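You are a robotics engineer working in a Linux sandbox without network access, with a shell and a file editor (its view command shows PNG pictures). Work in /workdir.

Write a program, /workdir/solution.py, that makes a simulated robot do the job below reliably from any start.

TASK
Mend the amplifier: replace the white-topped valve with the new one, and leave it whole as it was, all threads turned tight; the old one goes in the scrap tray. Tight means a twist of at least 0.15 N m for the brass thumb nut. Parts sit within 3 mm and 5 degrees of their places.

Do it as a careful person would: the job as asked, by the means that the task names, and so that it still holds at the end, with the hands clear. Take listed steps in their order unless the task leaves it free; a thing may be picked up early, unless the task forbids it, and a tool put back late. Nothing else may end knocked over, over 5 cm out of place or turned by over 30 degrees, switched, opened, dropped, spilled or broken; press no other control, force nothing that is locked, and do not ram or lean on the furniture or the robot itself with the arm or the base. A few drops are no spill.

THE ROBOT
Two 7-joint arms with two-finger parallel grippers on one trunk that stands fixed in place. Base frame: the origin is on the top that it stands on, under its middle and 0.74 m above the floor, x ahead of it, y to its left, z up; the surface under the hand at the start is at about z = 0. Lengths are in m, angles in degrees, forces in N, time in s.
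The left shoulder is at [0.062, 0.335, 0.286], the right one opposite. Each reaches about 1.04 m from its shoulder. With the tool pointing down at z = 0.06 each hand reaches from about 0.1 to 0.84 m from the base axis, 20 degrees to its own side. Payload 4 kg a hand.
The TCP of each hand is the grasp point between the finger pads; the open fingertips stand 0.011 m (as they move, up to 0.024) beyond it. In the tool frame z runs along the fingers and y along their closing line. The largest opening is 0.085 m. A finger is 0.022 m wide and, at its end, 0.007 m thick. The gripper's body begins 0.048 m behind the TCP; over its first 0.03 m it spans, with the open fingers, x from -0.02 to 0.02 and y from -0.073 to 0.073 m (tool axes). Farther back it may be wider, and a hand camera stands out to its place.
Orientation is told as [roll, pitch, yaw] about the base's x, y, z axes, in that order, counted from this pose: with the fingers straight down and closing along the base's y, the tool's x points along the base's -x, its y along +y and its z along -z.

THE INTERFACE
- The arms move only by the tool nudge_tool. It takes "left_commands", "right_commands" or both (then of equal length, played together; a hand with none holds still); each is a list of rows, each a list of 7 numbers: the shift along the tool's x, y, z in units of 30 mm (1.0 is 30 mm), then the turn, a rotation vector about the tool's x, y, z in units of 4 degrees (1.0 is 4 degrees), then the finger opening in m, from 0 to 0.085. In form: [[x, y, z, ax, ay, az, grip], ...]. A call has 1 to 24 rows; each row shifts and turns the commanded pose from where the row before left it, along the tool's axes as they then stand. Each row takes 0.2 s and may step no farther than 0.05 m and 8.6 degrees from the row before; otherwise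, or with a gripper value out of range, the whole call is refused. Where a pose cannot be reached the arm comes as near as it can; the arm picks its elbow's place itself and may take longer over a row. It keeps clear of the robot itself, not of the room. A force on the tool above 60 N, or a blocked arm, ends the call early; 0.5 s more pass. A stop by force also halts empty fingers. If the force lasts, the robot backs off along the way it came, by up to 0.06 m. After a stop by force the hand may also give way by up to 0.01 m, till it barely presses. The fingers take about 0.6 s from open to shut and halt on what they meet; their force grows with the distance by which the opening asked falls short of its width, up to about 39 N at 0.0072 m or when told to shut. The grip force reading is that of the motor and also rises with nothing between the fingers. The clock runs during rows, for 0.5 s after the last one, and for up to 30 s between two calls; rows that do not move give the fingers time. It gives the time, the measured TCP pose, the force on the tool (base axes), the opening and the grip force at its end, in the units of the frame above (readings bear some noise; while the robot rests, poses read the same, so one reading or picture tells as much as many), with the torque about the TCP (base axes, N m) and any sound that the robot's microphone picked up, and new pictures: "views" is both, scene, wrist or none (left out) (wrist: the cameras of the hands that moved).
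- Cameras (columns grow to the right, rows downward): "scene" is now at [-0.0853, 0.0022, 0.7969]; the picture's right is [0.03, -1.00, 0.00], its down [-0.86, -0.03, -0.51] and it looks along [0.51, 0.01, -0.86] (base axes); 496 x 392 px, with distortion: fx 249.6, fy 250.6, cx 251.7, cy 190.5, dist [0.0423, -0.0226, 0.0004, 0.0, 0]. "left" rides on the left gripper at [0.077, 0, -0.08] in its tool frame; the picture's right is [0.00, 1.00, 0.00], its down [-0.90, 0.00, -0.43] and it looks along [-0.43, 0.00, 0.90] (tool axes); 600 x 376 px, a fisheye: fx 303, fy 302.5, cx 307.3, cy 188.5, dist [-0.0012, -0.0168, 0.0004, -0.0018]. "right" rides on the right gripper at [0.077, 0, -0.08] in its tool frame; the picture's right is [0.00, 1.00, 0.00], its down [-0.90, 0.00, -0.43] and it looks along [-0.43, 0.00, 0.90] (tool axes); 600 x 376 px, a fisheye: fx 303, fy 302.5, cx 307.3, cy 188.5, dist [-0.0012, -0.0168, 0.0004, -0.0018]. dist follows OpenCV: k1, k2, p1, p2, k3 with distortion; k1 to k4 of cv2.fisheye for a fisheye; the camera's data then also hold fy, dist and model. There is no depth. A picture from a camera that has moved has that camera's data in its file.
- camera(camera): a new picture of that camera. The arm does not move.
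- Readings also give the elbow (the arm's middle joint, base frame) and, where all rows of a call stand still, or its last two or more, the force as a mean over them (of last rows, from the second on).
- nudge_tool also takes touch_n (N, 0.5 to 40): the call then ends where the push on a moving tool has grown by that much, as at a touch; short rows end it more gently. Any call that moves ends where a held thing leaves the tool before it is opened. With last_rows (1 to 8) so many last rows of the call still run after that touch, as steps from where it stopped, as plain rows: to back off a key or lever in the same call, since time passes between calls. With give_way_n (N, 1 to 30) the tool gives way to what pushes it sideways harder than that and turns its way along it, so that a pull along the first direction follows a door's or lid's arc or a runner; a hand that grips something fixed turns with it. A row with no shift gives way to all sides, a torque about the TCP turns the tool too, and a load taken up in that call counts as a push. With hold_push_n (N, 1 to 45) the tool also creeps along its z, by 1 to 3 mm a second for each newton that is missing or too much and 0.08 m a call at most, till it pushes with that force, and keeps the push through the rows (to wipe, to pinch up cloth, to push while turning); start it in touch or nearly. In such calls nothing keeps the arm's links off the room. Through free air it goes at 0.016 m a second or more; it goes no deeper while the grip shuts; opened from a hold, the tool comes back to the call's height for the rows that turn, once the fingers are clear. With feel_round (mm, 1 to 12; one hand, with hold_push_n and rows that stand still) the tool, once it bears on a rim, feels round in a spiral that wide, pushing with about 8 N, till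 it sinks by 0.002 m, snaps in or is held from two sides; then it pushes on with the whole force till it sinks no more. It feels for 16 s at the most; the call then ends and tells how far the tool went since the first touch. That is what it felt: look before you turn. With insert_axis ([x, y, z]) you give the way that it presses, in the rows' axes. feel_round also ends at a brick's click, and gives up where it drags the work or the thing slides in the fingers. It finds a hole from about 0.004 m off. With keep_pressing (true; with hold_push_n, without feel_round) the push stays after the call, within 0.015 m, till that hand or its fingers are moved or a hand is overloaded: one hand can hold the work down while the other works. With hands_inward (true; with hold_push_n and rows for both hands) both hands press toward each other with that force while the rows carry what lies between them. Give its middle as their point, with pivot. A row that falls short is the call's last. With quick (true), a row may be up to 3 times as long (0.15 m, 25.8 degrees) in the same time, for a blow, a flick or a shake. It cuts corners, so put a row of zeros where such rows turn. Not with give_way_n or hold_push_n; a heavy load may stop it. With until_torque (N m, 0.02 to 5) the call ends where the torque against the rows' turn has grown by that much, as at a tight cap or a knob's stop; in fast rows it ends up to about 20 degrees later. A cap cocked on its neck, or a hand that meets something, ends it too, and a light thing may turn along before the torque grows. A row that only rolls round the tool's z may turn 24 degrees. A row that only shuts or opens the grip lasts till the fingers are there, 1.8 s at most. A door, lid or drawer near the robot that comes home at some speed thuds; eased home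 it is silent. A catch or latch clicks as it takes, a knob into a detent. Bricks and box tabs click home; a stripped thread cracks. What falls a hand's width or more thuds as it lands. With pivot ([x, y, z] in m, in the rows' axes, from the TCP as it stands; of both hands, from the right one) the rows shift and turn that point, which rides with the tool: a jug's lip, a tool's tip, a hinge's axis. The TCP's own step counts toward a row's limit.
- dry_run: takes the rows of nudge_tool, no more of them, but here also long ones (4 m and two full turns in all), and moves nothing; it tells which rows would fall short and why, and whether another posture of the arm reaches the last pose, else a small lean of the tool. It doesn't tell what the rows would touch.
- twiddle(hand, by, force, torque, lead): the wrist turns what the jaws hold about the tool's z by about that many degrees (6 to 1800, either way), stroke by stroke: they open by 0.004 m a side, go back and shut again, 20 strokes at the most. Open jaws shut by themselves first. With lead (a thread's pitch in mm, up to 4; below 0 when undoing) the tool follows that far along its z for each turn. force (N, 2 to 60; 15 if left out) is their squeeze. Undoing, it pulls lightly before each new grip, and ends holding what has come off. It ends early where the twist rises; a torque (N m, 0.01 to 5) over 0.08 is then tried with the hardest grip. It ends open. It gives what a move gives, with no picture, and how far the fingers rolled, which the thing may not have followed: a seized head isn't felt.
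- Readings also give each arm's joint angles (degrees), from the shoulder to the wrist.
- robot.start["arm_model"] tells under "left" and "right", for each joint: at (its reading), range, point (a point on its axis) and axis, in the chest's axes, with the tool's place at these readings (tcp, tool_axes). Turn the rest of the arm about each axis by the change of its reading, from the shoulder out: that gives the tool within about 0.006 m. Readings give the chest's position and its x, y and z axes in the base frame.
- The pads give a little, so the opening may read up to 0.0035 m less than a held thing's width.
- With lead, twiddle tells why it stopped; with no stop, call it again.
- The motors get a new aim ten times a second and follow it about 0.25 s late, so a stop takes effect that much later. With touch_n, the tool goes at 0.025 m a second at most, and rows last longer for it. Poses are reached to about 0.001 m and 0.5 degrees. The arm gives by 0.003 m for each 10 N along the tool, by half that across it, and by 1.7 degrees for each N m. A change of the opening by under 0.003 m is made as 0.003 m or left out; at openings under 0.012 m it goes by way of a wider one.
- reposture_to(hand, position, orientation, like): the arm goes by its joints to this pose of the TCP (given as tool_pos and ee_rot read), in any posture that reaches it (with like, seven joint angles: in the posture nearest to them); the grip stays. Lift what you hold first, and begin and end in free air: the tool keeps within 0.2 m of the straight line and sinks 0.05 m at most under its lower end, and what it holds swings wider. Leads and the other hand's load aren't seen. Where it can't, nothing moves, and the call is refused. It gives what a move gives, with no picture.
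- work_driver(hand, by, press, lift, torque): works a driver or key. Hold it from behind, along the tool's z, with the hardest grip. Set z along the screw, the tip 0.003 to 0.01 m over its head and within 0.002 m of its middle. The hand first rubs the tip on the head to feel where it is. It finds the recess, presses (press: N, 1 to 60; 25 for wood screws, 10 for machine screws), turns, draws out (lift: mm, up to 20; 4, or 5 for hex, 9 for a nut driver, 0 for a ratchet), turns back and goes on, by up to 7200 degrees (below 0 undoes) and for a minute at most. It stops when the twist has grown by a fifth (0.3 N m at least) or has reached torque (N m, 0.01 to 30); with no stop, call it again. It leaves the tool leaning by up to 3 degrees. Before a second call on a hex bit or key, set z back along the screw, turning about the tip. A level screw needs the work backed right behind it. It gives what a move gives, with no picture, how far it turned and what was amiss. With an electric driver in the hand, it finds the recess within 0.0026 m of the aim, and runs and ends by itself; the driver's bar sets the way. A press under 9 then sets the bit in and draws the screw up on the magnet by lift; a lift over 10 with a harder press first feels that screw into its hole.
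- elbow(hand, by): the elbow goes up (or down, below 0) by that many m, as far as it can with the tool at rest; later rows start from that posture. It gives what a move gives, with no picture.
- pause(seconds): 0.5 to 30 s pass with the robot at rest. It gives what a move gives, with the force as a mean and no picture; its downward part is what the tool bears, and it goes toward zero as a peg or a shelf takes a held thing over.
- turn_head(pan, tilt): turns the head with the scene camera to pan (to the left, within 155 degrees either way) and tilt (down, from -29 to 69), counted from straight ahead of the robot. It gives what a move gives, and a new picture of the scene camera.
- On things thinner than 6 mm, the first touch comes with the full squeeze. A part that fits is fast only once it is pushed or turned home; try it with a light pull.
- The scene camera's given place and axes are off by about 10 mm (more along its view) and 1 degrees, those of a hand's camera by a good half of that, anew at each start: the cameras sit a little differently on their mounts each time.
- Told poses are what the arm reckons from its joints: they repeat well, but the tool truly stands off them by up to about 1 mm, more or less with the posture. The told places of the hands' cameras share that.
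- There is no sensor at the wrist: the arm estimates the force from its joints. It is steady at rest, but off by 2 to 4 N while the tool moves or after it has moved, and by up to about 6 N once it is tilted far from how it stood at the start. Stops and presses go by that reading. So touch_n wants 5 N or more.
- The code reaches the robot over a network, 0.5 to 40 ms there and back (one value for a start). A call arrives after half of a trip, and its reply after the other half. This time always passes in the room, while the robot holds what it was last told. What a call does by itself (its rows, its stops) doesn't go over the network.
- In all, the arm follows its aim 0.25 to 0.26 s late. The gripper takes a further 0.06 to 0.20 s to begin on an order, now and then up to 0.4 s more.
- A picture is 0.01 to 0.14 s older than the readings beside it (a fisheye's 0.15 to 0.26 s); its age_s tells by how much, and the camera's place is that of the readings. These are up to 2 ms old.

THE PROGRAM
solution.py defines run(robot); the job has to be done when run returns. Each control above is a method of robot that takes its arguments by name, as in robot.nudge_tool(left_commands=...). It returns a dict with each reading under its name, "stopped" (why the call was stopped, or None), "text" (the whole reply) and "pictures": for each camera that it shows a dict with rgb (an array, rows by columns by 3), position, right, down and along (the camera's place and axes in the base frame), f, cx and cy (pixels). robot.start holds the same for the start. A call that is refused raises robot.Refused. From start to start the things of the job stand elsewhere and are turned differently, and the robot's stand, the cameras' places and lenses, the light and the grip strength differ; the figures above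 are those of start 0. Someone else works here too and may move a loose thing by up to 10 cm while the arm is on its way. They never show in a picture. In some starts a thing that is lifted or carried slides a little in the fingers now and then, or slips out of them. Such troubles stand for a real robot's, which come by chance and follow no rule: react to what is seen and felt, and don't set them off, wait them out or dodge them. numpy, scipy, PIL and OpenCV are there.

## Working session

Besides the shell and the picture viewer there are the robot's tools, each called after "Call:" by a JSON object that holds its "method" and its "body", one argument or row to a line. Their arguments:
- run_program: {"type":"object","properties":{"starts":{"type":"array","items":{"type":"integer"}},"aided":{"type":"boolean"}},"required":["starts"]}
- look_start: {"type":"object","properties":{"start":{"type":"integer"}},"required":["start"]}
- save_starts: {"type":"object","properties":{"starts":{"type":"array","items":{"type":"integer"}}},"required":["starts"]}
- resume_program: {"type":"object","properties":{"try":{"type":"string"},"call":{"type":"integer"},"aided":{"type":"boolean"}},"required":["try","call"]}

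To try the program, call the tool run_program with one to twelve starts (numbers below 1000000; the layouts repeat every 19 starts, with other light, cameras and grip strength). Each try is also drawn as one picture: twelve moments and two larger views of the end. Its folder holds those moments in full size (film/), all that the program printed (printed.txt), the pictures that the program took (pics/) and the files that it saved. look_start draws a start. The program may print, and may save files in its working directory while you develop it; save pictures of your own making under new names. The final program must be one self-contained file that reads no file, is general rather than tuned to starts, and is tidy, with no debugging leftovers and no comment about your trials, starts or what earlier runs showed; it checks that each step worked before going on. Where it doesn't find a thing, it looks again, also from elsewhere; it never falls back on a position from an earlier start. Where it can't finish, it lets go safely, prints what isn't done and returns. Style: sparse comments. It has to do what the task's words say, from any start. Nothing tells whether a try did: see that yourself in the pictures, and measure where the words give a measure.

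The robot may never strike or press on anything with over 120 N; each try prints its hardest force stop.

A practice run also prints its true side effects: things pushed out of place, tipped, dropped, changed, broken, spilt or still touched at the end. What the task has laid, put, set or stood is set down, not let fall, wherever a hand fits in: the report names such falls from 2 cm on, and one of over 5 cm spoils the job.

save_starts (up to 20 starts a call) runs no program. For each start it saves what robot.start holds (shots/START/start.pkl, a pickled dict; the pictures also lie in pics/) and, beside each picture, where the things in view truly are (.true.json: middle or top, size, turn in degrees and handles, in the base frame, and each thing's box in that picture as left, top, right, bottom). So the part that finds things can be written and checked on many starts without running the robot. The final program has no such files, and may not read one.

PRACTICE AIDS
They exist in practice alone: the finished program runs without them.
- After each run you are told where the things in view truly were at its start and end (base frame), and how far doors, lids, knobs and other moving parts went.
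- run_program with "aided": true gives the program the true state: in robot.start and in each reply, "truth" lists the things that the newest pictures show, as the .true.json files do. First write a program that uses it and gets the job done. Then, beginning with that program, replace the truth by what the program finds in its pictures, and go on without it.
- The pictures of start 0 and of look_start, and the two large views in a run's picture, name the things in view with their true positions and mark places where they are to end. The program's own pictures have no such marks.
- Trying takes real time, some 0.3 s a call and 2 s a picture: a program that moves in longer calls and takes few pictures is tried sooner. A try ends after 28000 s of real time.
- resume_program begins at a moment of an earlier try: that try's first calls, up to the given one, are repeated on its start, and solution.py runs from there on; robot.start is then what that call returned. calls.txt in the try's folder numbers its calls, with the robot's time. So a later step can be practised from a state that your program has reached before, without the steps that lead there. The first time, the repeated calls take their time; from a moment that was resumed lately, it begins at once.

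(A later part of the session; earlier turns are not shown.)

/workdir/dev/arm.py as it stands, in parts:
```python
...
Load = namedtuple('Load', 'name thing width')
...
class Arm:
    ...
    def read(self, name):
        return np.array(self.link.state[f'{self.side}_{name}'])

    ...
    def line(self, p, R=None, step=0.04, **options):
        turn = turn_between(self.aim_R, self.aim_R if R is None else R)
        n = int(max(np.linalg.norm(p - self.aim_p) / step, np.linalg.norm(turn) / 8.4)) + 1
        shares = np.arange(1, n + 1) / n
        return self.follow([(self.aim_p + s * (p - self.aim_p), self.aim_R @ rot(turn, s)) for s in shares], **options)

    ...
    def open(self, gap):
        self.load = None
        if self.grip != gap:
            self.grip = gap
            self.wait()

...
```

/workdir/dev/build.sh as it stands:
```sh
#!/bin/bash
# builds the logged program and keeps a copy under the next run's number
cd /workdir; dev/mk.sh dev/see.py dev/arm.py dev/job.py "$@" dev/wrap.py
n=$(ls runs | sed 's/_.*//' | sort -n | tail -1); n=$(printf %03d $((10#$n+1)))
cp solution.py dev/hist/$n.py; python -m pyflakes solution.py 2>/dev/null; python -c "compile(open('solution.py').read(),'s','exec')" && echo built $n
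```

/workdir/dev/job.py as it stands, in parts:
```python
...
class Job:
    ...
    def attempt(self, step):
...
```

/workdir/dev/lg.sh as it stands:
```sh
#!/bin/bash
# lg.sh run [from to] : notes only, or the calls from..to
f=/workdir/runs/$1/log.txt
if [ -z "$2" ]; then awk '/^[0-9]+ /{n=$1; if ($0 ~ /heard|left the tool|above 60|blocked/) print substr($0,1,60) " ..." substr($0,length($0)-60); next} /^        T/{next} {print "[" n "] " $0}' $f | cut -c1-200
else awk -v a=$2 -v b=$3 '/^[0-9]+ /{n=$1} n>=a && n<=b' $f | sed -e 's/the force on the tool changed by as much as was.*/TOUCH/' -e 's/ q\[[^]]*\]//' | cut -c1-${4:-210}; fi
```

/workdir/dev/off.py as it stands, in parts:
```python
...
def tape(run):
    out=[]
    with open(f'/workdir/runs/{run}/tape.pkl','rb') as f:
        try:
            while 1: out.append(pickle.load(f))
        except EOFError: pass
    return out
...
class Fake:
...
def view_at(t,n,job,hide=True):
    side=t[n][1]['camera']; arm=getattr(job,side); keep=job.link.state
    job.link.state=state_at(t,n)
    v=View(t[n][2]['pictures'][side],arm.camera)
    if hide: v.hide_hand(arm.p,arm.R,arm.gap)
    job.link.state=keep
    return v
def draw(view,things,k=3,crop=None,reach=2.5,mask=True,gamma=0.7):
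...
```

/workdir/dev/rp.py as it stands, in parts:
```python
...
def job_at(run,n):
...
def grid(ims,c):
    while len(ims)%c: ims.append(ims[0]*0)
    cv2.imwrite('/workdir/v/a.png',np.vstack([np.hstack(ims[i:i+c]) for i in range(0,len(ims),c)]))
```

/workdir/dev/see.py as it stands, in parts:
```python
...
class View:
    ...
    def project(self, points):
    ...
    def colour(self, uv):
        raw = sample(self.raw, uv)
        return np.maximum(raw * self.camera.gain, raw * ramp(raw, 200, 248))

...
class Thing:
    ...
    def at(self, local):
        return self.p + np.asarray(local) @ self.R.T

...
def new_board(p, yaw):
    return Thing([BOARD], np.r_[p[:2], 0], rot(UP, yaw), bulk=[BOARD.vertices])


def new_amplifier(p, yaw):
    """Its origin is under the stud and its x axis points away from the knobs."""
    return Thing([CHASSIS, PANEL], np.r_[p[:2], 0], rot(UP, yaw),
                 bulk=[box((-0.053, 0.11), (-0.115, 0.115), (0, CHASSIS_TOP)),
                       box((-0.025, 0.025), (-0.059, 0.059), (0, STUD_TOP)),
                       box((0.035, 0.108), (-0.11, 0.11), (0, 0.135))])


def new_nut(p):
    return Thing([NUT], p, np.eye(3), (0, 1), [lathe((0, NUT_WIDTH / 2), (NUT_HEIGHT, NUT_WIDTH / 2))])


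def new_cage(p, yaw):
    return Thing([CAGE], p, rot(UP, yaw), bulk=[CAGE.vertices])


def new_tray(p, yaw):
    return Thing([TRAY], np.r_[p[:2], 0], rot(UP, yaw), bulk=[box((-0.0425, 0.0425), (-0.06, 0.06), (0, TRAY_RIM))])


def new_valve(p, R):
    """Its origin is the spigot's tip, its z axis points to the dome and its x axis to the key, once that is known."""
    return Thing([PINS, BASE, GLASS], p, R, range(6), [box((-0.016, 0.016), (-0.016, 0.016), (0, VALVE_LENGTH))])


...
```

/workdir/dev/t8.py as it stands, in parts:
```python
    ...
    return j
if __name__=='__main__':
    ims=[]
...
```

Call:
{"method": "resume_program", "body": {
  "try": "runs/026_start105",
  "call": 106,
  "aided": true
}}

```text
start 105: the program ran to its end; ended at 258 s after 18 calls; force stops 0; side effects: none; picture: runs/039_start105/film.png
truly, at the start (base frame, m): black valve cage middle [0.271, 0.04, 0.105], turned -90.0 degrees; valve middle [0.271, 0.074, 0.097], turned -90.0 degrees; valve middle [0.173, -0.228, 0.024], turned 177.0 degrees; brass thumb nut middle [0.271, 0.04, 0.152], turned -90.0 degrees; white-topped valve middle [0.271, 0.006, 0.097], turned -90.0 degrees; scrap tray top [0.235, 0.245, 0.013], turned -90.0 degrees; valve amplifier middle [0.299, 0.04, 0.084], turned -90.0 degrees; amplifier leaflet middle [0.549, -0.001, 0.133], turned -87.0 degrees; scrap tray middle [0.235, 0.245, 0.021], turned -90.0 degrees; blue parts board middle [0.295, 0.04, 0.013], turned -90.0 degrees
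truly, at the end (base frame, m): black valve cage middle [0.271, 0.04, 0.105], turned -90.0 degrees; valve middle [0.271, 0.074, 0.097], turned -90.0 degrees; valve middle [0.173, -0.228, 0.024], turned 177.0 degrees; brass thumb nut middle [0.289, -0.003, 0.152], turned 102.0 degrees; white-topped valve middle [0.271, 0.006, 0.097], turned -90.0 degrees; scrap tray top [0.235, 0.245, 0.013], turned -90.0 degrees; valve amplifier middle [0.299, 0.04, 0.084], turned -90.0 degrees; blue parts board middle [0.295, 0.04, 0.013], turned -90.0 degrees; amplifier leaflet middle [0.549, -0.001, 0.133], turned -87.0 degrees; scrap tray middle [0.235, 0.245, 0.021], turned -90.0 degrees
case 0.02,-0.05,0.21,7
nut [0.289, -0.003, 0.152] 102.0 0
```

Call:
{"method": "resume_program", "body": {
  "try": "runs/026_start105",
  "call": 106,
  "aided": true
}}

```text
start 105: the program ran to its end; ended at 259 s after 18 calls; force stops 0; side effects: none; picture: runs/040_start105/film.png
truly, at the start (base frame, m): black valve cage middle [0.271, 0.04, 0.105], turned -90.0 degrees; valve middle [0.271, 0.074, 0.097], turned -90.0 degrees; valve middle [0.173, -0.228, 0.024], turned 177.0 degrees; brass thumb nut middle [0.271, 0.04, 0.152], turned -90.0 degrees; white-topped valve middle [0.271, 0.006, 0.097], turned -90.0 degrees; scrap tray top [0.235, 0.245, 0.013], turned -90.0 degrees; valve amplifier middle [0.299, 0.04, 0.084], turned -90.0 degrees; amplifier leaflet middle [0.549, -0.001, 0.133], turned -87.0 degrees; scrap tray middle [0.235, 0.245, 0.021], turned -90.0 degrees; blue parts board middle [0.295, 0.04, 0.013], turned -90.0 degrees
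truly, at the end (base frame, m): black valve cage middle [0.271, 0.04, 0.105], turned -90.0 degrees; valve middle [0.271, 0.074, 0.097], turned -90.0 degrees; valve middle [0.173, -0.228, 0.024], turned 177.0 degrees; brass thumb nut middle [0.308, -0.094, 0.016], turned -89.0 degrees; white-topped valve middle [0.271, 0.006, 0.097], turned -90.0 degrees; scrap tray top [0.235, 0.245, 0.013], turned -90.0 degrees; valve amplifier middle [0.299, 0.04, 0.084], turned -90.0 degrees; blue parts board middle [0.295, 0.04, 0.013], turned -90.0 degrees; amplifier leaflet middle [0.549, -0.001, 0.133], turned -87.0 degrees; scrap tray middle [0.235, 0.245, 0.021], turned -90.0 degrees
case 0.028,-0.07,0.21,7
nut [0.308, -0.094, 0.016] -89.0 180
```

Call:
{"method": "resume_program", "body": {
  "try": "runs/026_start105",
  "call": 106,
  "aided": true
}}

```text
start 105: the program ran to its end; ended at 259 s after 18 calls; force stops 0; side effects: none; picture: runs/041_start105/film.png
truly, at the start (base frame, m): black valve cage middle [0.271, 0.04, 0.105], turned -90.0 degrees; valve middle [0.271, 0.074, 0.097], turned -90.0 degrees; valve middle [0.173, -0.228, 0.024], turned 177.0 degrees; brass thumb nut middle [0.271, 0.04, 0.152], turned -90.0 degrees; white-topped valve middle [0.271, 0.006, 0.097], turned -90.0 degrees; scrap tray top [0.235, 0.245, 0.013], turned -90.0 degrees; valve amplifier middle [0.299, 0.04, 0.084], turned -90.0 degrees; amplifier leaflet middle [0.549, -0.001, 0.133], turned -87.0 degrees; scrap tray middle [0.235, 0.245, 0.021], turned -90.0 degrees; blue parts board middle [0.295, 0.04, 0.013], turned -90.0 degrees
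truly, at the end (base frame, m): black valve cage middle [0.271, 0.04, 0.105], turned -90.0 degrees; valve middle [0.271, 0.074, 0.097], turned -90.0 degrees; valve middle [0.173, -0.228, 0.024], turned 177.0 degrees; brass thumb nut middle [0.302, -0.046, 0.072], turned 79.0 degrees; white-topped valve middle [0.271, 0.006, 0.097], turned -90.0 degrees; scrap tray top [0.235, 0.245, 0.013], turned -90.0 degrees; valve amplifier middle [0.299, 0.04, 0.084], turned -90.0 degrees; blue parts board middle [0.295, 0.04, 0.013], turned -90.0 degrees; amplifier leaflet middle [0.549, -0.001, 0.133], turned -87.0 degrees; scrap tray middle [0.235, 0.245, 0.021], turned -90.0 degrees
case 0.036,-0.09,0.21,7
nut [0.302, -0.046, 0.072] 79.0 0
```

Call:
{"method": "resume_program", "body": {
  "try": "runs/026_start105",
  "call": 106,
  "aided": true
}}

```text
start 105: the program ran to its end; ended at 260 s after 18 calls; force stops 0; side effects: none; picture: runs/042_start105/film.png
truly, at the start (base frame, m): black valve cage middle [0.271, 0.04, 0.105], turned -90.0 degrees; valve middle [0.271, 0.074, 0.097], turned -90.0 degrees; valve middle [0.173, -0.228, 0.024], turned 177.0 degrees; brass thumb nut middle [0.271, 0.04, 0.152], turned -90.0 degrees; white-topped valve middle [0.271, 0.006, 0.097], turned -90.0 degrees; scrap tray top [0.235, 0.245, 0.013], turned -90.0 degrees; valve amplifier middle [0.299, 0.04, 0.084], turned -90.0 degrees; amplifier leaflet middle [0.549, -0.001, 0.133], turned -87.0 degrees; scrap tray middle [0.235, 0.245, 0.021], turned -90.0 degrees; blue parts board middle [0.295, 0.04, 0.013], turned -90.0 degrees
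truly, at the end (base frame, m): black valve cage middle [0.271, 0.04, 0.105], turned -90.0 degrees; valve middle [0.271, 0.074, 0.097], turned -90.0 degrees; valve middle [0.173, -0.228, 0.024], turned 177.0 degrees; brass thumb nut middle [0.312, -0.066, 0.072], turned 66.0 degrees; white-topped valve middle [0.271, 0.006, 0.097], turned -90.0 degrees; scrap tray top [0.235, 0.245, 0.013], turned -90.0 degrees; valve amplifier middle [0.299, 0.04, 0.084], turned -90.0 degrees; blue parts board middle [0.295, 0.04, 0.013], turned -90.0 degrees; amplifier leaflet middle [0.549, -0.001, 0.133], turned -87.0 degrees; scrap tray middle [0.235, 0.245, 0.021], turned -90.0 degrees
case 0.044,-0.11,0.21,7
nut [0.312, -0.066, 0.072] 66.0 0
```

Call:
{"method": "resume_program", "body": {
  "try": "runs/026_start105",
  "call": 106,
  "aided": true
}}

```text
start 105: the program ran to its end; ended at 261 s after 18 calls; force stops 0; side effects: none; picture: runs/043_start105/film.png
truly, at the start (base frame, m): black valve cage middle [0.271, 0.04, 0.105], turned -90.0 degrees; valve middle [0.271, 0.074, 0.097], turned -90.0 degrees; valve middle [0.173, -0.228, 0.024], turned 177.0 degrees; brass thumb nut middle [0.271, 0.04, 0.152], turned -90.0 degrees; white-topped valve middle [0.271, 0.006, 0.097], turned -90.0 degrees; scrap tray top [0.235, 0.245, 0.013], turned -90.0 degrees; valve amplifier middle [0.299, 0.04, 0.084], turned -90.0 degrees; amplifier leaflet middle [0.549, -0.001, 0.133], turned -87.0 degrees; scrap tray middle [0.235, 0.245, 0.021], turned -90.0 degrees; blue parts board middle [0.295, 0.04, 0.013], turned -90.0 degrees
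truly, at the end (base frame, m): black valve cage middle [0.271, 0.04, 0.105], turned -90.0 degrees; valve middle [0.271, 0.074, 0.097], turned -90.0 degrees; valve middle [0.173, -0.228, 0.024], turned 177.0 degrees; brass thumb nut middle [0.326, -0.289, 0.007], turned -149.0 degrees; white-topped valve middle [0.271, 0.006, 0.097], turned -90.0 degrees; scrap tray top [0.235, 0.245, 0.013], turned -90.0 degrees; valve amplifier middle [0.299, 0.04, 0.084], turned -90.0 degrees; blue parts board middle [0.295, 0.04, 0.013], turned -90.0 degrees; amplifier leaflet middle [0.549, -0.001, 0.133], turned -87.0 degrees
case 0.052,-0.13,0.21,7
nut [0.326, -0.289, 0.007] -149.0 180
```

Call:
{"method": "resume_program", "body": {
  "try": "runs/026_start105",
  "call": 106,
  "aided": true
}}

```text
start 105: the program ran to its end; ended at 262 s after 18 calls; force stops 0; side effects: none; picture: runs/044_start105/film.png
truly, at the start (base frame, m): black valve cage middle [0.271, 0.04, 0.105], turned -90.0 degrees; valve middle [0.271, 0.074, 0.097], turned -90.0 degrees; valve middle [0.173, -0.228, 0.024], turned 177.0 degrees; brass thumb nut middle [0.271, 0.04, 0.152], turned -90.0 degrees; white-topped valve middle [0.271, 0.006, 0.097], turned -90.0 degrees; scrap tray top [0.235, 0.245, 0.013], turned -90.0 degrees; valve amplifier middle [0.299, 0.04, 0.084], turned -90.0 degrees; amplifier leaflet middle [0.549, -0.001, 0.133], turned -87.0 degrees; scrap tray middle [0.235, 0.245, 0.021], turned -90.0 degrees; blue parts board middle [0.295, 0.04, 0.013], turned -90.0 degrees
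truly, at the end (base frame, m): black valve cage middle [0.271, 0.04, 0.105], turned -90.0 degrees; valve middle [0.271, 0.074, 0.097], turned -90.0 degrees; valve middle [0.173, -0.228, 0.024], turned 177.0 degrees; brass thumb nut middle [0.345, -0.139, 0.016], turned 30.0 degrees; white-topped valve middle [0.271, 0.006, 0.097], turned -90.0 degrees; scrap tray top [0.235, 0.245, 0.013], turned -90.0 degrees; valve amplifier middle [0.299, 0.04, 0.084], turned -90.0 degrees; amplifier leaflet middle [0.549, -0.001, 0.133], turned -87.0 degrees; blue parts board middle [0.295, 0.04, 0.013], turned -90.0 degrees; scrap tray middle [0.235, 0.245, 0.021], turned -90.0 degrees
case 0.07,-0.18,0.21,7
nut [0.345, -0.139, 0.016] 30.0 0
```

Call:
{"method": "resume_program", "body": {
  "try": "runs/026_start105",
  "call": 106,
  "aided": true
}}

```text
start 105: the program ran to its end; ended at 258 s after 18 calls; force stops 0; side effects: none; picture: runs/045_start105/film.png
truly, at the start (base frame, m): black valve cage middle [0.271, 0.04, 0.105], turned -90.0 degrees; valve middle [0.271, 0.074, 0.097], turned -90.0 degrees; valve middle [0.173, -0.228, 0.024], turned 177.0 degrees; brass thumb nut middle [0.271, 0.04, 0.152], turned -90.0 degrees; white-topped valve middle [0.271, 0.006, 0.097], turned -90.0 degrees; scrap tray top [0.235, 0.245, 0.013], turned -90.0 degrees; valve amplifier middle [0.299, 0.04, 0.084], turned -90.0 degrees; amplifier leaflet middle [0.549, -0.001, 0.133], turned -87.0 degrees; scrap tray middle [0.235, 0.245, 0.021], turned -90.0 degrees; blue parts board middle [0.295, 0.04, 0.013], turned -90.0 degrees
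truly, at the end (base frame, m): black valve cage middle [0.271, 0.04, 0.105], turned -90.0 degrees; valve middle [0.271, 0.074, 0.097], turned -90.0 degrees; valve middle [0.173, -0.228, 0.024], turned 177.0 degrees; brass thumb nut middle [0.271, 0.04, 0.156], turned 124.0 degrees; white-topped valve middle [0.271, 0.006, 0.097], turned -90.0 degrees; scrap tray top [0.235, 0.245, 0.013], turned -90.0 degrees; valve amplifier middle [0.299, 0.04, 0.084], turned -90.0 degrees; blue parts board middle [0.295, 0.04, 0.013], turned -90.0 degrees; scrap tray middle [0.235, 0.245, 0.021], turned -90.0 degrees; amplifier leaflet middle [0.549, -0.001, 0.133], turned -87.0 degrees
case 0.001,0.002,0.245,7
nut [0.271, 0.04, 0.156] 124.0 0
```

Call:
{"method": "resume_program", "body": {
  "try": "runs/026_start105",
  "call": 106,
  "aided": true
}}

```text
start 105: the program ran to its end; ended at 259 s after 18 calls; force stops 0; side effects: none; picture: runs/046_start105/film.png
truly, at the start (base frame, m): black valve cage middle [0.271, 0.04, 0.105], turned -90.0 degrees; valve middle [0.271, 0.074, 0.097], turned -90.0 degrees; valve middle [0.173, -0.228, 0.024], turned 177.0 degrees; brass thumb nut middle [0.271, 0.04, 0.152], turned -90.0 degrees; white-topped valve middle [0.271, 0.006, 0.097], turned -90.0 degrees; scrap tray top [0.235, 0.245, 0.013], turned -90.0 degrees; valve amplifier middle [0.299, 0.04, 0.084], turned -90.0 degrees; amplifier leaflet middle [0.549, -0.001, 0.133], turned -87.0 degrees; scrap tray middle [0.235, 0.245, 0.021], turned -90.0 degrees; blue parts board middle [0.295, 0.04, 0.013], turned -90.0 degrees
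truly, at the end (base frame, m): black valve cage middle [0.271, 0.04, 0.105], turned -90.0 degrees; valve middle [0.271, 0.074, 0.097], turned -90.0 degrees; valve middle [0.173, -0.228, 0.024], turned 177.0 degrees; brass thumb nut middle [0.302, -0.005, 0.078], turned 89.0 degrees; white-topped valve middle [0.271, 0.006, 0.097], turned -90.0 degrees; scrap tray top [0.235, 0.245, 0.013], turned -90.0 degrees; valve amplifier middle [0.299, 0.04, 0.084], turned -90.0 degrees; blue parts board middle [0.295, 0.04, 0.013], turned -90.0 degrees; amplifier leaflet middle [0.549, -0.001, 0.133], turned -87.0 degrees; scrap tray middle [0.235, 0.245, 0.021], turned -90.0 degrees
case 0.035,-0.05,0.245,7
nut [0.302, -0.005, 0.078] 89.0 90
```

Call:
{"method": "resume_program", "body": {
  "try": "runs/026_start105",
  "call": 106,
  "aided": true
}}

```text
start 105: the program ran to its end; ended at 260 s after 18 calls; force stops 0; side effects: none; picture: runs/047_start105/film.png
truly, at the start (base frame, m): black valve cage middle [0.271, 0.04, 0.105], turned -90.0 degrees; valve middle [0.271, 0.074, 0.097], turned -90.0 degrees; valve middle [0.173, -0.228, 0.024], turned 177.0 degrees; brass thumb nut middle [0.271, 0.04, 0.152], turned -90.0 degrees; white-topped valve middle [0.271, 0.006, 0.097], turned -90.0 degrees; scrap tray top [0.235, 0.245, 0.013], turned -90.0 degrees; valve amplifier middle [0.299, 0.04, 0.084], turned -90.0 degrees; amplifier leaflet middle [0.549, -0.001, 0.133], turned -87.0 degrees; scrap tray middle [0.235, 0.245, 0.021], turned -90.0 degrees; blue parts board middle [0.295, 0.04, 0.013], turned -90.0 degrees
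truly, at the end (base frame, m): black valve cage middle [0.271, 0.04, 0.105], turned -90.0 degrees; valve middle [0.271, 0.074, 0.097], turned -90.0 degrees; valve middle [0.173, -0.228, 0.024], turned 177.0 degrees; brass thumb nut middle [0.278, -0.035, 0.072], turned 73.0 degrees; white-topped valve middle [0.271, 0.006, 0.097], turned -90.0 degrees; scrap tray top [0.235, 0.245, 0.013], turned -90.0 degrees; valve amplifier middle [0.299, 0.04, 0.084], turned -90.0 degrees; blue parts board middle [0.295, 0.04, 0.013], turned -90.0 degrees; amplifier leaflet middle [0.549, -0.001, 0.133], turned -87.0 degrees; scrap tray middle [0.235, 0.245, 0.021], turned -90.0 degrees
case 0.06,-0.09,0.245,7
nut [0.278, -0.035, 0.072] 73.0 0
```

```bash
cd /workdir; mkdir -p dev/snaps; cat > dev/snap.py <<'E'
exec(open('/workdir/dev/rp.py').read())
run,n=sys.argv[1],int(sys.argv[2]); j=job_at(run,n)
P=lambda t:(t.p,t.R)
d=dict(board=P(j.board),amp=P(j.amp),plain={k:getattr(j,k) for k in ('socket','cage_grip','nut_out')},loose={k:P(t) for k,t in j.loose.items()},
       arms=[(a.camera.mount,a.camera.gain,a.load and (a.load.name,P(a.load.thing),a.load.width)) for a in j.link.arms])
pickle.dump(d,open(f'/workdir/dev/snaps/{run}_{n}.pkl','wb')); print(d['loose'].keys(),d['plain'],[a[2] for a in d['arms']])
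E
cat >> dev/wrap.py <<'E'
def restored(robot, name):
    d = _pk.load(open(f'/workdir/dev/snaps/{name}.pkl', 'rb')); job = Job(robot)
    def thing(kind, pose):
        t = {'nut': lambda: new_nut(pose[0]), 'cage': lambda: new_cage(pose[0], 0), 'tray': lambda: new_tray(pose[0], 0), 'board': lambda: new_board(pose[0], 0),
             'amp': lambda: new_amplifier(pose[0], 0)}.get(kind, lambda: new_valve(*pose))()
        t.p, t.R = pose[0].copy(), pose[1].copy()
        return t
    job.board, job.amp = thing('board', d['board']), thing('amp', d['amp'])
    job.__dict__.update(d['plain']); job.loose = {k: thing(k, v) for k, v in d['loose'].items()}
    for arm, (mount, gain, load) in zip(job.link.arms, d['arms']):
        arm.camera.mount, arm.camera.gain, arm.grip = mount, gain, 0.0 if load else round(arm.gap, 3)
        arm.load = load and Load(load[0], thing(load[0], load[1]), load[2])
    return job
def next_case():
    q = open('/workdir/dev/cases.txt').read().split('\n'); open('/workdir/dev/cases.txt', 'w').write('\n'.join(q[1:]))
    print('case', q[0]); return eval(q[0])
E
time python dev/snap.py 026_start105 105
cat > dev/e18.py <<'E'

def experiment(robot):
    job = restored(robot, '026_start105_105'); job.left.load = None; job.left.grip = 0.044; job.nut_out = 6.0
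    job.loose['nut'] = new_nut(job.amp.at([0, 0, 0.17]))
    job.attempt(job.refit_nut); job.attempt(job.finish)
E
dev/build.sh dev/e18.py; tail -3 runs/036_start105/calls.txt
```

```text
dict_keys(['tray', 'new valve']) {'socket': None, 'cage_grip': None, 'nut_out': 6.0} [('nut', (array([-0.0001,  0.    ,  0.0304]), array([[-0.9941,  0.108 ,  0.0017],
       [ 0.108 ,  0.9942,  0.    ],
       [-0.0017,  0.0002, -1.    ]])), 0.0252), None]
built 048
122 256.6 s nudge_tool
123 257.6 s pause
124 257.6 s camera
real	0m13.629s
user	0m13.622s
sys	0m0.180s
```

Call:
{"method": "resume_program", "body": {
  "try": "runs/036_start105",
  "call": 124,
  "aided": true
}}

```text
start 105: the program ran to its end; ended at 546 s after 179 calls; force stops 0; side effects: cage nut is still touched; picture: runs/048_start105/film.png
truly, at the start (base frame, m): black valve cage middle [0.271, 0.04, 0.105], turned -90.0 degrees; valve middle [0.271, 0.074, 0.097], turned -90.0 degrees; valve middle [0.173, -0.228, 0.024], turned 177.0 degrees; brass thumb nut middle [0.271, 0.04, 0.152], turned -90.0 degrees; white-topped valve middle [0.271, 0.006, 0.097], turned -90.0 degrees; scrap tray top [0.235, 0.245, 0.013], turned -90.0 degrees; valve amplifier middle [0.299, 0.04, 0.084], turned -90.0 degrees; amplifier leaflet middle [0.549, -0.001, 0.133], turned -87.0 degrees; scrap tray middle [0.235, 0.245, 0.021], turned -90.0 degrees; blue parts board middle [0.295, 0.04, 0.013], turned -90.0 degrees
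truly, at the end (base frame, m): black valve cage middle [0.271, 0.04, 0.105], turned -90.0 degrees; valve middle [0.271, 0.074, 0.097], turned -90.0 degrees; valve middle [0.173, -0.228, 0.024], turned 177.0 degrees; brass thumb nut middle [0.272, 0.04, 0.224], turned 16.0 degrees; white-topped valve middle [0.271, 0.006, 0.097], turned -90.0 degrees; scrap tray top [0.235, 0.245, 0.013], turned -90.0 degrees; valve amplifier middle [0.299, 0.04, 0.084], turned -90.0 degrees; blue parts board middle [0.295, 0.04, 0.013], turned -90.0 degrees; scrap tray middle [0.235, 0.245, 0.021], turned -90.0 degrees; amplifier leaflet middle [0.549, -0.001, 0.133], turned -87.0 degrees
refit_nut: the nut does not go onto the stud
refit_nut: the nut does not go onto the stud
refit_nut: the nut is not where it was
refit_nut: the nut does not go onto the stud
finish: the amplifier is not whole
finish: the amplifier is not whole
finish: the amplifier is not whole
finish: the amplifier is not whole
```

```bash
cd /workdir; dev/lg.sh 048_start105; dev/lg.sh 048_start105 15 80 230 | grep -v "picture"
```

```text
[6] best [0.3004 0.04   0.0325 0.0915] [0.31 0.31 0.31 0.3  0.3  0.3 ]
[6] amp [0.2719 0.0399 0.    ] 0.09054031007977362 [0.24 0.38]
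[6] nut [0.2719 0.0399 0.1498] 0 0.0
[12] best [0.279  0.0024 0.1515 0.    ] [0.44 0.44 0.02]
[18] best [0.2786 0.0028 0.1515 0.    ] [0.65 0.65 0.65 0.35 0.02 0.  ]
[18] found nut [0.2786 0.0028 0.1515] 0.0 0.0 [0.2711 0.0403 0.1765 0.    ]
[23] close [-0.0001  0.0017  0.    ] 0.0 1.0
[31] best [0.3005 0.0398 0.0325 0.0609] [0.41 0.41 0.41 0.41 0.4  0.4 ]
[31] amp [0.272  0.0398 0.    ] 0.05508438005366193 [0.39 0.42]
[34] TROUBLE the nut does not go onto the stud
[53] best [0.3005 0.0399 0.0325 0.0689] [0.3 0.3 0.3 0.3 0.3 0.3]
[53] amp [0.272  0.0398 0.    ] 0.06827437580179241 [0.39 0.23]
[53] nut [0.272  0.0398 0.1498] 0 0.0
[59] best [ 0.3551 -0.1598  0.0155  0.    ] [0.94 0.94 0.94 0.94 0.94 0.94]
[59] found nut [ 0.3551 -0.1598  0.0155] 0.0 0.0 [ 0.3549 -0.1602  0.0155  0.    ]
[64] close [-0.0007  0.0018  0.    ] 0.0 1.0
[72] best [0.3005 0.04   0.0325 0.0853] [0.4 0.4 0.4 0.4 0.4 0.4]
[72] amp [0.272 0.04  0.   ] 0.08681916848304341 [0.38 0.42]
[78] TROUBLE the nut does not go onto the stud
[97] best [0.3003 0.0401 0.0325 0.1489] [0.29 0.29 0.29 0.29 0.28 0.28]
[97] amp [0.2718 0.04   0.    ] 0.15148195482171442 [0.36 0.23]
[97] nut [0.2718 0.04   0.1498] 0 0.0
[103] best [ 0.3546 -0.1608  0.0155  0.    ] [1. 1. 1. 1. 1. 1.]
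[103] found nut [ 0.3546 -0.1608  0.0155] 0.0 0.0 [ 0.3543 -0.161   0.0155  0.    ]
[108] close [0. 0. 0.] 0.0 0.0
[108] TROUBLE the nut is not where it was
[117] best [0.3004 0.0399 0.0325 0.0901] [0.28 0.28 0.28 0.28 0.28 0.28]
[117] amp [0.2719 0.0398 0.    ] 0.09014943644222718 [0.36 0.22]
[117] nut [0.2719 0.0398 0.1498] 0 0.0
[123] best [ 0.3116 -0.099   0.0155  0.    ] [0.96 0.96 0.96 0.96 0.96 0.96]
[129] best [ 0.3121 -0.0993  0.0155  0.    ] [1. 1. 1. 1. 1. 1.]
[129] found nut [ 0.3121 -0.0993  0.0155] 0.0 0.0 [ 0.3543 -0.161   0.0155  0.    ]
[136] close [-0.0007  0.0013  0.    ] 0.0 0.48717948717948717
[144] best [0.3003 0.04   0.0325 0.0678] [0.4 0.4 0.4 0.4 0.4 0.4]
[144] amp [0.2718 0.04   0.    ] 0.0673316762487161 [0.4  0.41]
[151] TROUBLE the nut does not go onto the stud
[158] best [0.3004 0.04   0.0325 0.05  ] [0.41 0.41 0.41 0.41 0.41 0.41]
[158] amp [0.2719 0.0399 0.    ] 0.050602436209798485 [0.42 0.4 ]
[158] nut [0.2719 0.0399 0.1498] 0 0.0
[158] TROUBLE the amplifier is not whole
[165] best [0.3005 0.0398 0.0325 0.0693] [0.41 0.41 0.41 0.41 0.41 0.4 ]
[165] amp [0.272  0.0397 0.    ] 0.07237040579880731 [0.37 0.44]
[165] nut [0.272  0.0397 0.1498] 0 0.0
[165] TROUBLE the amplifier is not whole
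[172] best [0.3005 0.04   0.0325 0.0683] [0.41 0.41 0.4  0.4  0.4  0.4 ]
[172] amp [0.272  0.0399 0.    ] 0.07077819266102522 [0.41 0.4 ]
[172] nut [0.272  0.0399 0.1498] 0 0.0
[172] TROUBLE the amplifier is not whole
[179] best [0.3008 0.04   0.0325 0.2132] [0.41 0.4  0.4  0.4  0.4  0.4 ]
[179] amp [0.2723 0.0399 0.    ] 0.21309718645264122 [0.38 0.44]
[179] nut [0.2723 0.0399 0.1498] 0 0.0
[179] TROUBLE the amplifier is not whole
[179] cpu 13.675768139
16 284.6 search.look_round.cross.travel L24  [295.0,39.5,210.6] [0.0,-0.1,-141.1] F[1.1,-0.8,0.4] g43.5 
best [0.2786 0.0028 0.1515 0.    ] [0.65 0.65 0.65 0.35 0.02 0.  ]
found nut [0.2786 0.0028 0.1515] 0.0 0.0 [0.2711 0.0403 0.1765 0.    ]
19 286.9 pick_up.reach_for.open.wait L1  [295.3,39.3,210.4] [0.0,-0.1,-141.3] F[1.0,-0.8,0.2] g37.8 
20 290.1 pick_up.reach_for.cross.travel L13  [278.3,2.9,211.4] [-0.2,-0.1,123.3] F[-0.8,0.9,-1.0] g37.8 
21 292.4 take_nut.pick_up.reach_for.feel L9 {'touch_n': 7} [278.4,2.9,172.0] [-0.1,-0.1,123.5] F[-0.9,0.3,0.4] g37.8 
close [-0.0001  0.0017  0.    ] 0.0 1.0
24 294.3 pick_up.take.shut.wait L1  [278.6,2.9,172.4] [-0.2,0.0,123.5] F[-0.6,0.5,0.6] g25.6 
        T brass thumb nut [278,3,152] -102.0 180
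25 295.5 look_round.cross.rise.move L3  [277.9,3.4,246.1] [-0.1,0.0,123.5] F[0.0,-0.4,-2.3] g25.6 
        T brass thumb nut [278,4,225] -102.0 180
26 298.4 sight_amplifier.look_round.cross.travel L12  [271.5,40.1,245.6] [-0.1,0.3,36.1] F[-0.2,-1.9,-2.1] g25.6 
        T brass thumb nut [272,40,225] 171.0 179
        T brass thumb nut [272,40,224] 171.0 179
29 304.8 sight_amplifier.look_round.cross.travel L24  [271.9,39.8,245.5] [0.0,-0.2,-144.3] F[-0.8,0.4,-2.3] g25.6 
        T brass thumb nut [271,40,225] -10.0 180
        T brass thumb nut [272,40,224] -10.0 180
best [0.3005 0.0398 0.0325 0.0609] [0.41 0.41 0.41 0.41 0.4  0.4 ]
amp [0.272  0.0398 0.    ] 0.05508438005366193 [0.39 0.42]
32 308.3 experiment.refit_nut.start_nut.travel L6  [271.6,39.6,212.0] [-0.1,-0.1,-102.3] F[0.4,-1.0,-0.8] g25.6 
        T brass thumb nut [272,39,191] 32.0 180
33 309.2 experiment.refit_nut.start_nut.move L2  [271.8,39.8,194.5] [-0.1,-0.1,-102.3] F[0.3,-0.8,0.2] g25.6 
        T brass thumb nut [272,40,174] 32.0 180
34 312.9 experiment.refit_nut.start_nut.feel L16 {'touch_n': 6} [271.3,40.2,172.3] [-0.1,-0.1,-102.3] F[-0.4,-1.4,0.9] g25.6 
        T brass thumb nut [271,40,152] 32.0 180
TROUBLE the nut does not go onto the stud
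35 315.5 experiment.recover.feel L10 {'touch_n': 12} [271.2,40.1,202.8] [-0.1,-0.2,-102.3] F[0.3,-1.4,-3.4] g25.6 
        T brass thumb nut [271,40,182] 32.0 180
36 316.4 look_round.cross.rise.move L2  [272.1,40.2,245.9] [0.0,-0.2,-102.3] F[0.5,-1.3,-2.7] g25.6 
        T brass thumb nut [272,40,225] 32.0 180
37 320.5 free_spot.look_round.cross.travel L18  [371.6,-160.0,244.7] [0.0,-0.2,122.6] F[0.2,0.0,0.3] g25.6 
        T brass thumb nut [371,-159,224] -103.0 180
40 322.3 set_down.touch_down.cross.travel L1  [355.2,-160.5,211.1] [-0.1,0.0,121.2] F[0.7,-1.1,-1.0] g25.6 
        T brass thumb nut [355,-160,190] -104.0 180
41 323.6 set_down.touch_down.cross.travel L4  [355.1,-161.2,80.0] [0.0,-0.1,121.2] F[-0.1,-0.9,0.1] g25.6 
        T brass thumb nut [355,-160,59] -104.0 180
42 325.8 put_aside.set_down.touch_down.feel L8 {'touch_n': 7} [355.0,-160.0,40.7] [0.0,-0.2,121.2] F[-1.3,-0.6,0.5] g25.6 
        T brass thumb nut [355,-160,20] -104.0 180
43 327.7 put_aside.set_down.touch_down.feel L14 {'touch_n': 7} [355.0,-160.2,36.5] [0.0,-0.2,121.2] F[-0.5,0.6,1.1] g25.6 stopped in row 7 (left hand): TOUCH
        T brass thumb nut [355,-160,16] -104.0 180
44 329.2 put_aside.set_down.touch_down.feel L11 {'touch_n': 7} [354.9,-160.2,36.5] [0.0,-0.2,121.2] F[-0.5,0.3,0.8] g25.6 stopped in row 5 (left hand): TOUCH
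45 330.1 put_aside.set_down.open.wait L1  [354.9,-160.1,36.4] [0.0,-0.2,121.2] F[-0.2,-0.2,0.1] g37.8 
46 331.4 put_aside.set_down.back_off.move L4  [354.8,-160.4,96.3] [0.0,-0.1,121.2] F[-0.1,-0.5,-1.0] g37.8 
47 332.9 look_round.cross.rise.move L5  [354.3,-160.2,210.3] [0.0,0.0,120.8] F[-0.3,-0.4,-1.6] g37.8 
48 336.1 sight_amplifier.look_round.cross.travel L13  [272.4,40.8,209.5] [0.3,-0.3,-144.6] F[0.4,-2.7,-2.1] g37.8 
51 342.5 sight_amplifier.look_round.cross.travel L24  [272.7,40.7,209.4] [-0.3,0.0,35.5] F[-0.3,-1.9,-2.1] g37.8 
best [0.3005 0.0399 0.0325 0.0689] [0.3 0.3 0.3 0.3 0.3 0.3]
amp [0.272  0.0398 0.    ] 0.06827437580179241 [0.39 0.23]
nut [0.272  0.0398 0.1498] 0 0.0
54 346.3 search.look_round.cross.travel L6  [354.8,-159.2,209.9] [-0.1,0.1,30.4] F[-0.2,-0.6,-0.6] g37.8 
57 352.7 search.look_round.cross.travel L24  [354.0,-159.1,210.1] [0.3,0.0,-149.5] F[-0.5,-2.2,-0.3] g37.8 
best [ 0.3551 -0.1598  0.0155  0.    ] [0.94 0.94 0.94 0.94 0.94 0.94]
found nut [ 0.3551 -0.1598  0.0155] 0.0 0.0 [ 0.3549 -0.1602  0.0155  0.    ]
60 357.2 pick_up.reach_for.cross.travel L12  [354.6,-159.3,210.1] [-0.2,0.2,120.3] F[0.4,-1.1,-0.9] g37.8 
61 358.5 pick_up.reach_for.cross.travel L4  [354.6,-159.6,75.7] [-0.2,0.1,120.4] F[-0.2,-0.2,0.5] g37.8 
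62 360.6 take_nut.pick_up.reach_for.feel L8 {'touch_n': 7} [354.5,-159.7,35.6] [-0.2,0.2,120.5] F[-0.2,-1.3,1.1] g37.8 
close [-0.0007  0.0018  0.    ] 0.0 1.0
65 362.8 pick_up.take.shut.wait L1  [354.6,-159.9,36.0] [-0.2,0.2,120.4] F[-0.3,-1.4,0.7] g25.6 
66 365.1 look_round.cross.rise.move L9  [354.2,-159.7,246.2] [-0.2,0.2,120.4] F[-0.6,-0.8,-1.3] g25.6 
        T brass thumb nut [354,-159,226] -104.0 180
67 368.0 sight_amplifier.look_round.cross.travel L11  [271.8,40.8,244.5] [-0.1,0.1,35.6] F[0.4,-0.3,-1.9] g25.6 
        T brass thumb nut [272,41,224] 171.0 180
70 374.4 sight_amplifier.look_round.cross.travel L24  [272.2,41.0,244.8] [0.4,0.0,-144.8] F[-1.1,-1.5,-1.1] g25.6 
        T brass thumb nut [272,41,225] -9.0 180
        T brass thumb nut [272,41,224] -9.0 180
best [0.3005 0.04   0.0325 0.0853] [0.4 0.4 0.4 0.4 0.4 0.4]
amp [0.272 0.04  0.   ] 0.08681916848304341 [0.38 0.42]
73 377.9 experiment.refit_nut.start_nut.travel L6  [271.9,41.6,210.5] [0.1,0.0,-102.7] F[0.2,0.1,-0.1] g25.6 
        T brass thumb nut [272,42,190] 33.0 180
74 378.8 experiment.refit_nut.start_nut.move L2  [272.3,40.9,193.8] [0.1,0.0,-102.8] F[-0.9,-0.3,0.7] g25.6 
        T brass thumb nut [272,41,174] 33.0 180
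75 379.6 refit_nut.start_nut.move.arrive L1  [272.3,39.5,195.1] [0.2,0.0,-102.3] F[-0.2,0.1,-1.0] g25.6 
        T brass thumb nut [272,40,175] 33.0 180
76 380.3 refit_nut.start_nut.move.arrive L1  [271.6,40.4,194.0] [-0.2,0.0,-101.9] F[0.2,0.2,-0.9] g25.6 
        T brass thumb nut [272,40,174] 33.0 180
77 381.0 refit_nut.start_nut.move.arrive L1  [271.6,40.4,193.9] [-0.1,0.0,-102.0] F[0.1,0.1,-1.0] g25.6 
        T brass thumb nut [272,40,173] 33.0 180
78 384.7 experiment.refit_nut.start_nut.feel L16 {'touch_n': 6} [271.8,40.0,172.1] [-0.3,-0.1,-102.0] F[-2.3,-0.3,1.0] g25.6 
        T brass thumb nut [272,40,152] 33.0 180
TROUBLE the nut does not go onto the stud
79 387.4 experiment.recover.feel L11 {'touch_n': 12} [272.5,40.5,201.8] [0.0,-0.1,-102.4] F[0.8,-1.4,-3.2] g25.6 
        T brass thumb nut [272,40,181] 33.0 180
80 388.5 look_round.cross.rise.move L2  [271.9,40.0,244.3] [0.0,-0.1,-102.4] F[-0.3,-1.1,-1.2] g25.6 
        T brass thumb nut [272,40,224] 33.0 180
```

```bash
cd /workdir; cat > dev/t22.py <<'E'
exec(open('/workdir/dev/rp.py').read())
def snapjob(name):
    d=pickle.load(open(f'/workdir/dev/snaps/{name}.pkl','rb')); j=Job(Fake(name.rsplit('_',1)[0],1))
    j.board=new_board(d['board'][0],0); j.board.R=d['board'][1]; j.amp=new_amplifier(d['amp'][0],0); j.amp.R=d['amp'][1]
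    for a,(m,g,_) in zip(j.link.arms,d['arms']): a.camera.mount,a.camera.gain=m,g
    for k,(p,R) in d['loose'].items():
        t={'nut':lambda:new_nut(p),'cage':lambda:new_cage(p,0),'tray':lambda:new_tray(p,0)}.get(k,lambda:new_valve(p,R))(); t.p,t.R=p,R; j.loose[k]=t
    return j
def wire(im,v,thing,k,boxes,col=(0,255,0)):
    for b in boxes:
        lo,hi=b.min(0),b.max(0)
        for i in range(3):
            for s in itertools.product((0,1),repeat=2):
                a=np.zeros(3); o=[x for x in range(3) if x!=i]
                for x,ss in zip(o,s): a[x]=(lo,hi)[ss][x]
                pts=np.repeat(a[None],12,0); pts[:,i]=np.linspace(lo[i],hi[i],12)
                cv2.polylines(im,[np.round((v.project(thing.at(pts))+0.5)*k-0.5).astype(np.int32)],False,col,1)
if __name__=='__main__':
    j=snapjob('026_start105_105'); t=tape('026_start105')
    pics=[i for i,c in enumerate(t) if i and c[0]=='camera' and c[1]['camera']=='left'][:7]
    ims=[]
    for p in [pics[i] for i in (0,1,2,3,5,6)]:
        v=view_at(t,p,j); im=draw(v,[],k=2,mask=False); wire(im,v,j.amp,2,j.amp.bulk[2:])
        x,y=np.round(v.project(j.amp.at([0.05,0,0.1]))*2).astype(int); im=cv2.copyMakeBorder(im,300,300,330,330,0)[y:y+600,x:x+660]
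        ims.append(im)
    grid(ims,3)
E
python dev/t22.py
```

```text
Traceback (most recent call last):
  File "/workdir/dev/t22.py", line 26, in <module>
    grid(ims,3)
    ~~~~^^^^^^^
  File "<string>", line 31, in grid
ValueError: all the input array dimensions except for the concatenation axis must match exactly, but along dimension 0, the array at index 0 has size 600 and the array at index 2 has size 0
```

View /workdir/v/a.png

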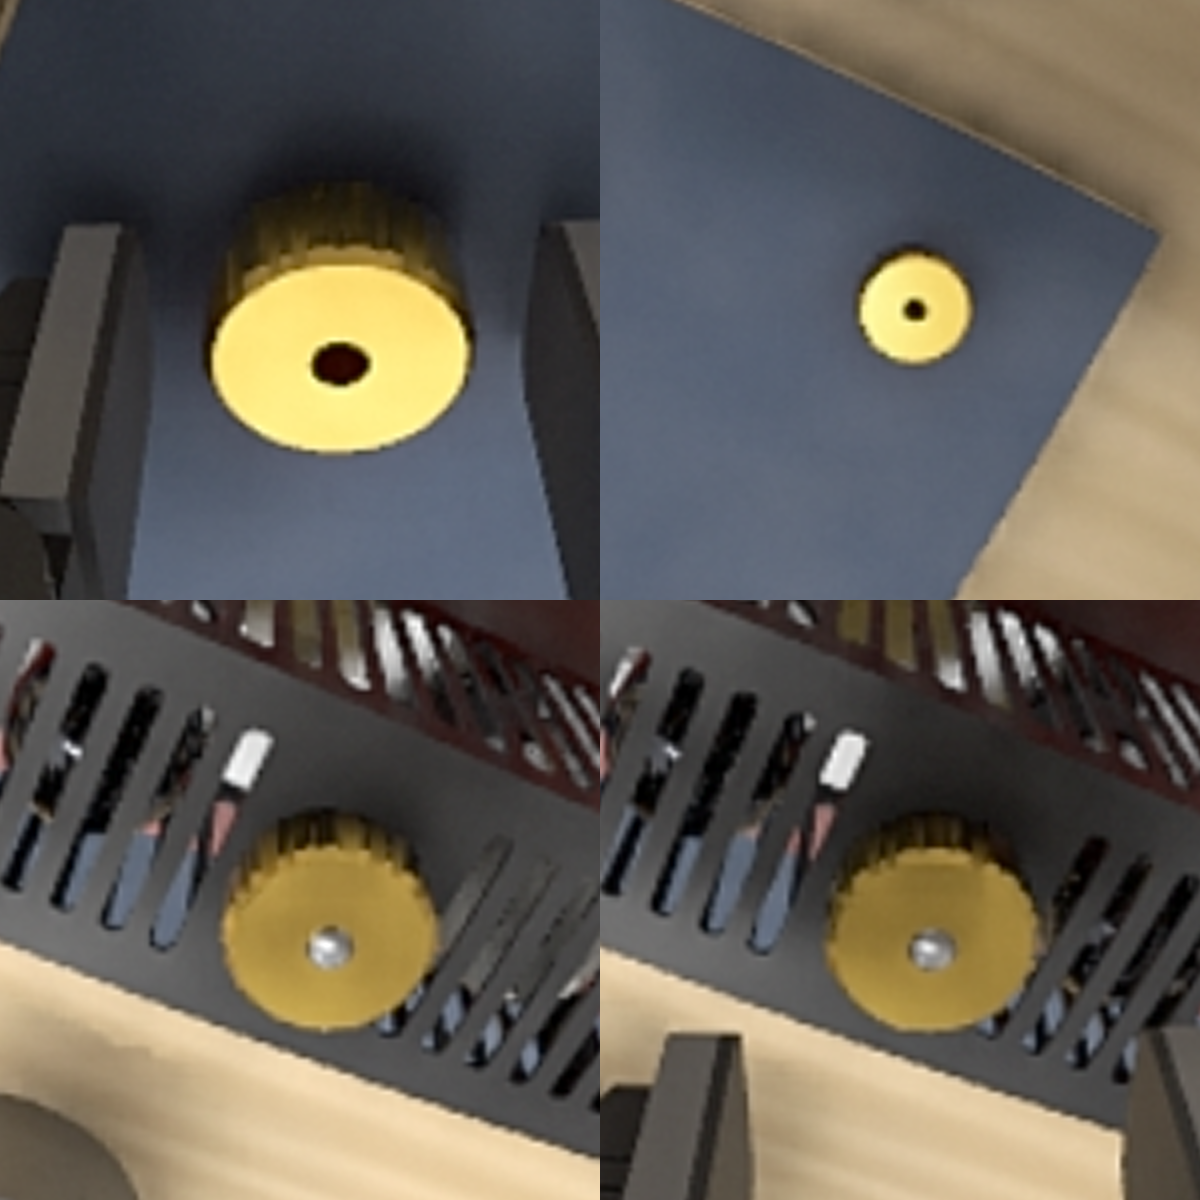

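```bash
cd /workdir; python - <<'E'
s=open('dev/t22.py').read(); head=s[:s.index("if __name__")]
open('dev/rp.py','a').write(head.split('\n',1)[1])
E
cat > dev/t22.py <<'E'
exec(open('/workdir/dev/rp.py').read())
j=snapjob('026_start105_105'); t=tape('026_start105')
pics=[i for i,c in enumerate(t) if i and c[0]=='camera' and c[1]['camera']=='left'][:7]
ims=[]
for p in pics[:6]:
    v=view_at(t,p,j); im=draw(v,[],k=1,mask=False); wire(im,v,j.amp,1,j.amp.bulk[2:]); ims.append(im)
grid(ims,2)
E
python dev/t22.py
```

```text
(no output)
```

View /workdir/v/a.png

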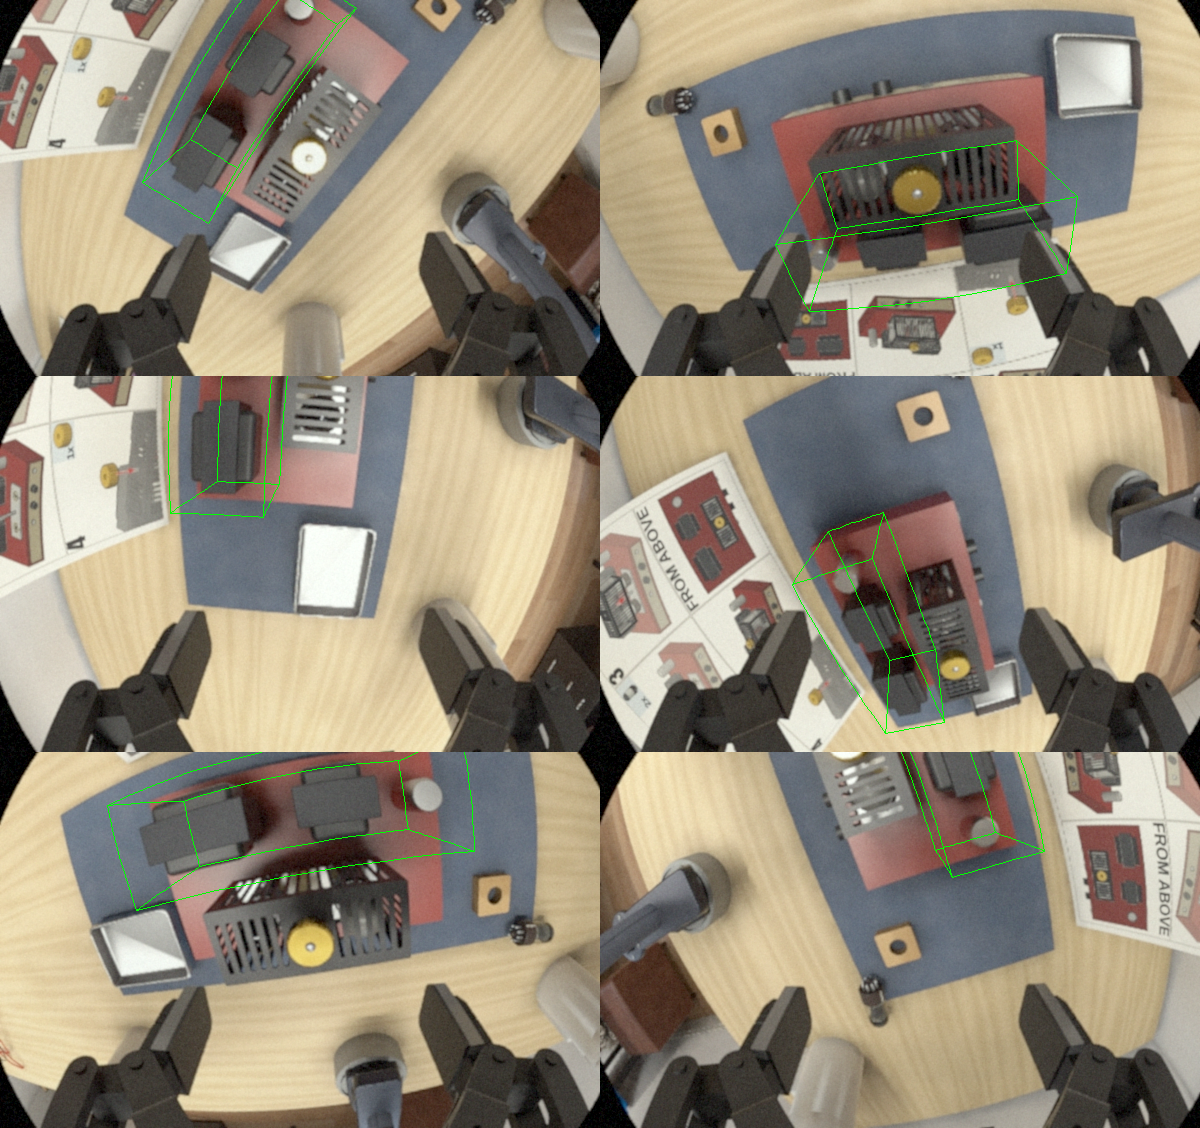

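```bash
cd /workdir; cat > dev/t22.py <<'E'
exec(open('/workdir/dev/rp.py').read())
j=snapjob('026_start105_105'); t=tape('026_start105')
pics=[i for i,c in enumerate(t) if i and c[0]=='camera' and c[1]['camera']=='left'][:7]
ims=[]
for z in eval(sys.argv[1]):
  for p in (pics[0],pics[4],pics[6]):
    v=view_at(t,p,j)
    xs=np.arange(0.02,0.12,0.0004); ys=np.arange(0.125,-0.125,-0.0004)
    g=j.amp.at(np.stack(np.meshgrid(xs[::-1],ys,[z],indexing='ij'),-1)[:,:,0])
    im=(255*(np.clip(v.colour(v.project(g)),0,255)/255)**0.6).astype(np.uint8)[...,::-1].copy()
    for x in np.arange(0.02,0.121,0.02):
        r=int((0.12-x)/0.0004); cv2.line(im,(0,r),(640,r),(0,160,0),1); cv2.putText(im,f'{x*1000:.0f}',(0,r-2),0,0.4,(255,255,255))
    for y in np.arange(-0.12,0.121,0.02):
        c=int((0.125-y)/0.0004); cv2.line(im,(c,0),(c,300),(0,160,0),1); cv2.putText(im,f'{y*1000:.0f}',(c+2,12),0,0.4,(255,255,255))
    ims.append(im)
grid(ims,3)
E
python dev/t22.py "(0.105,0.11,0.115,0.12,0.125)"
```

```text
(no output)
```

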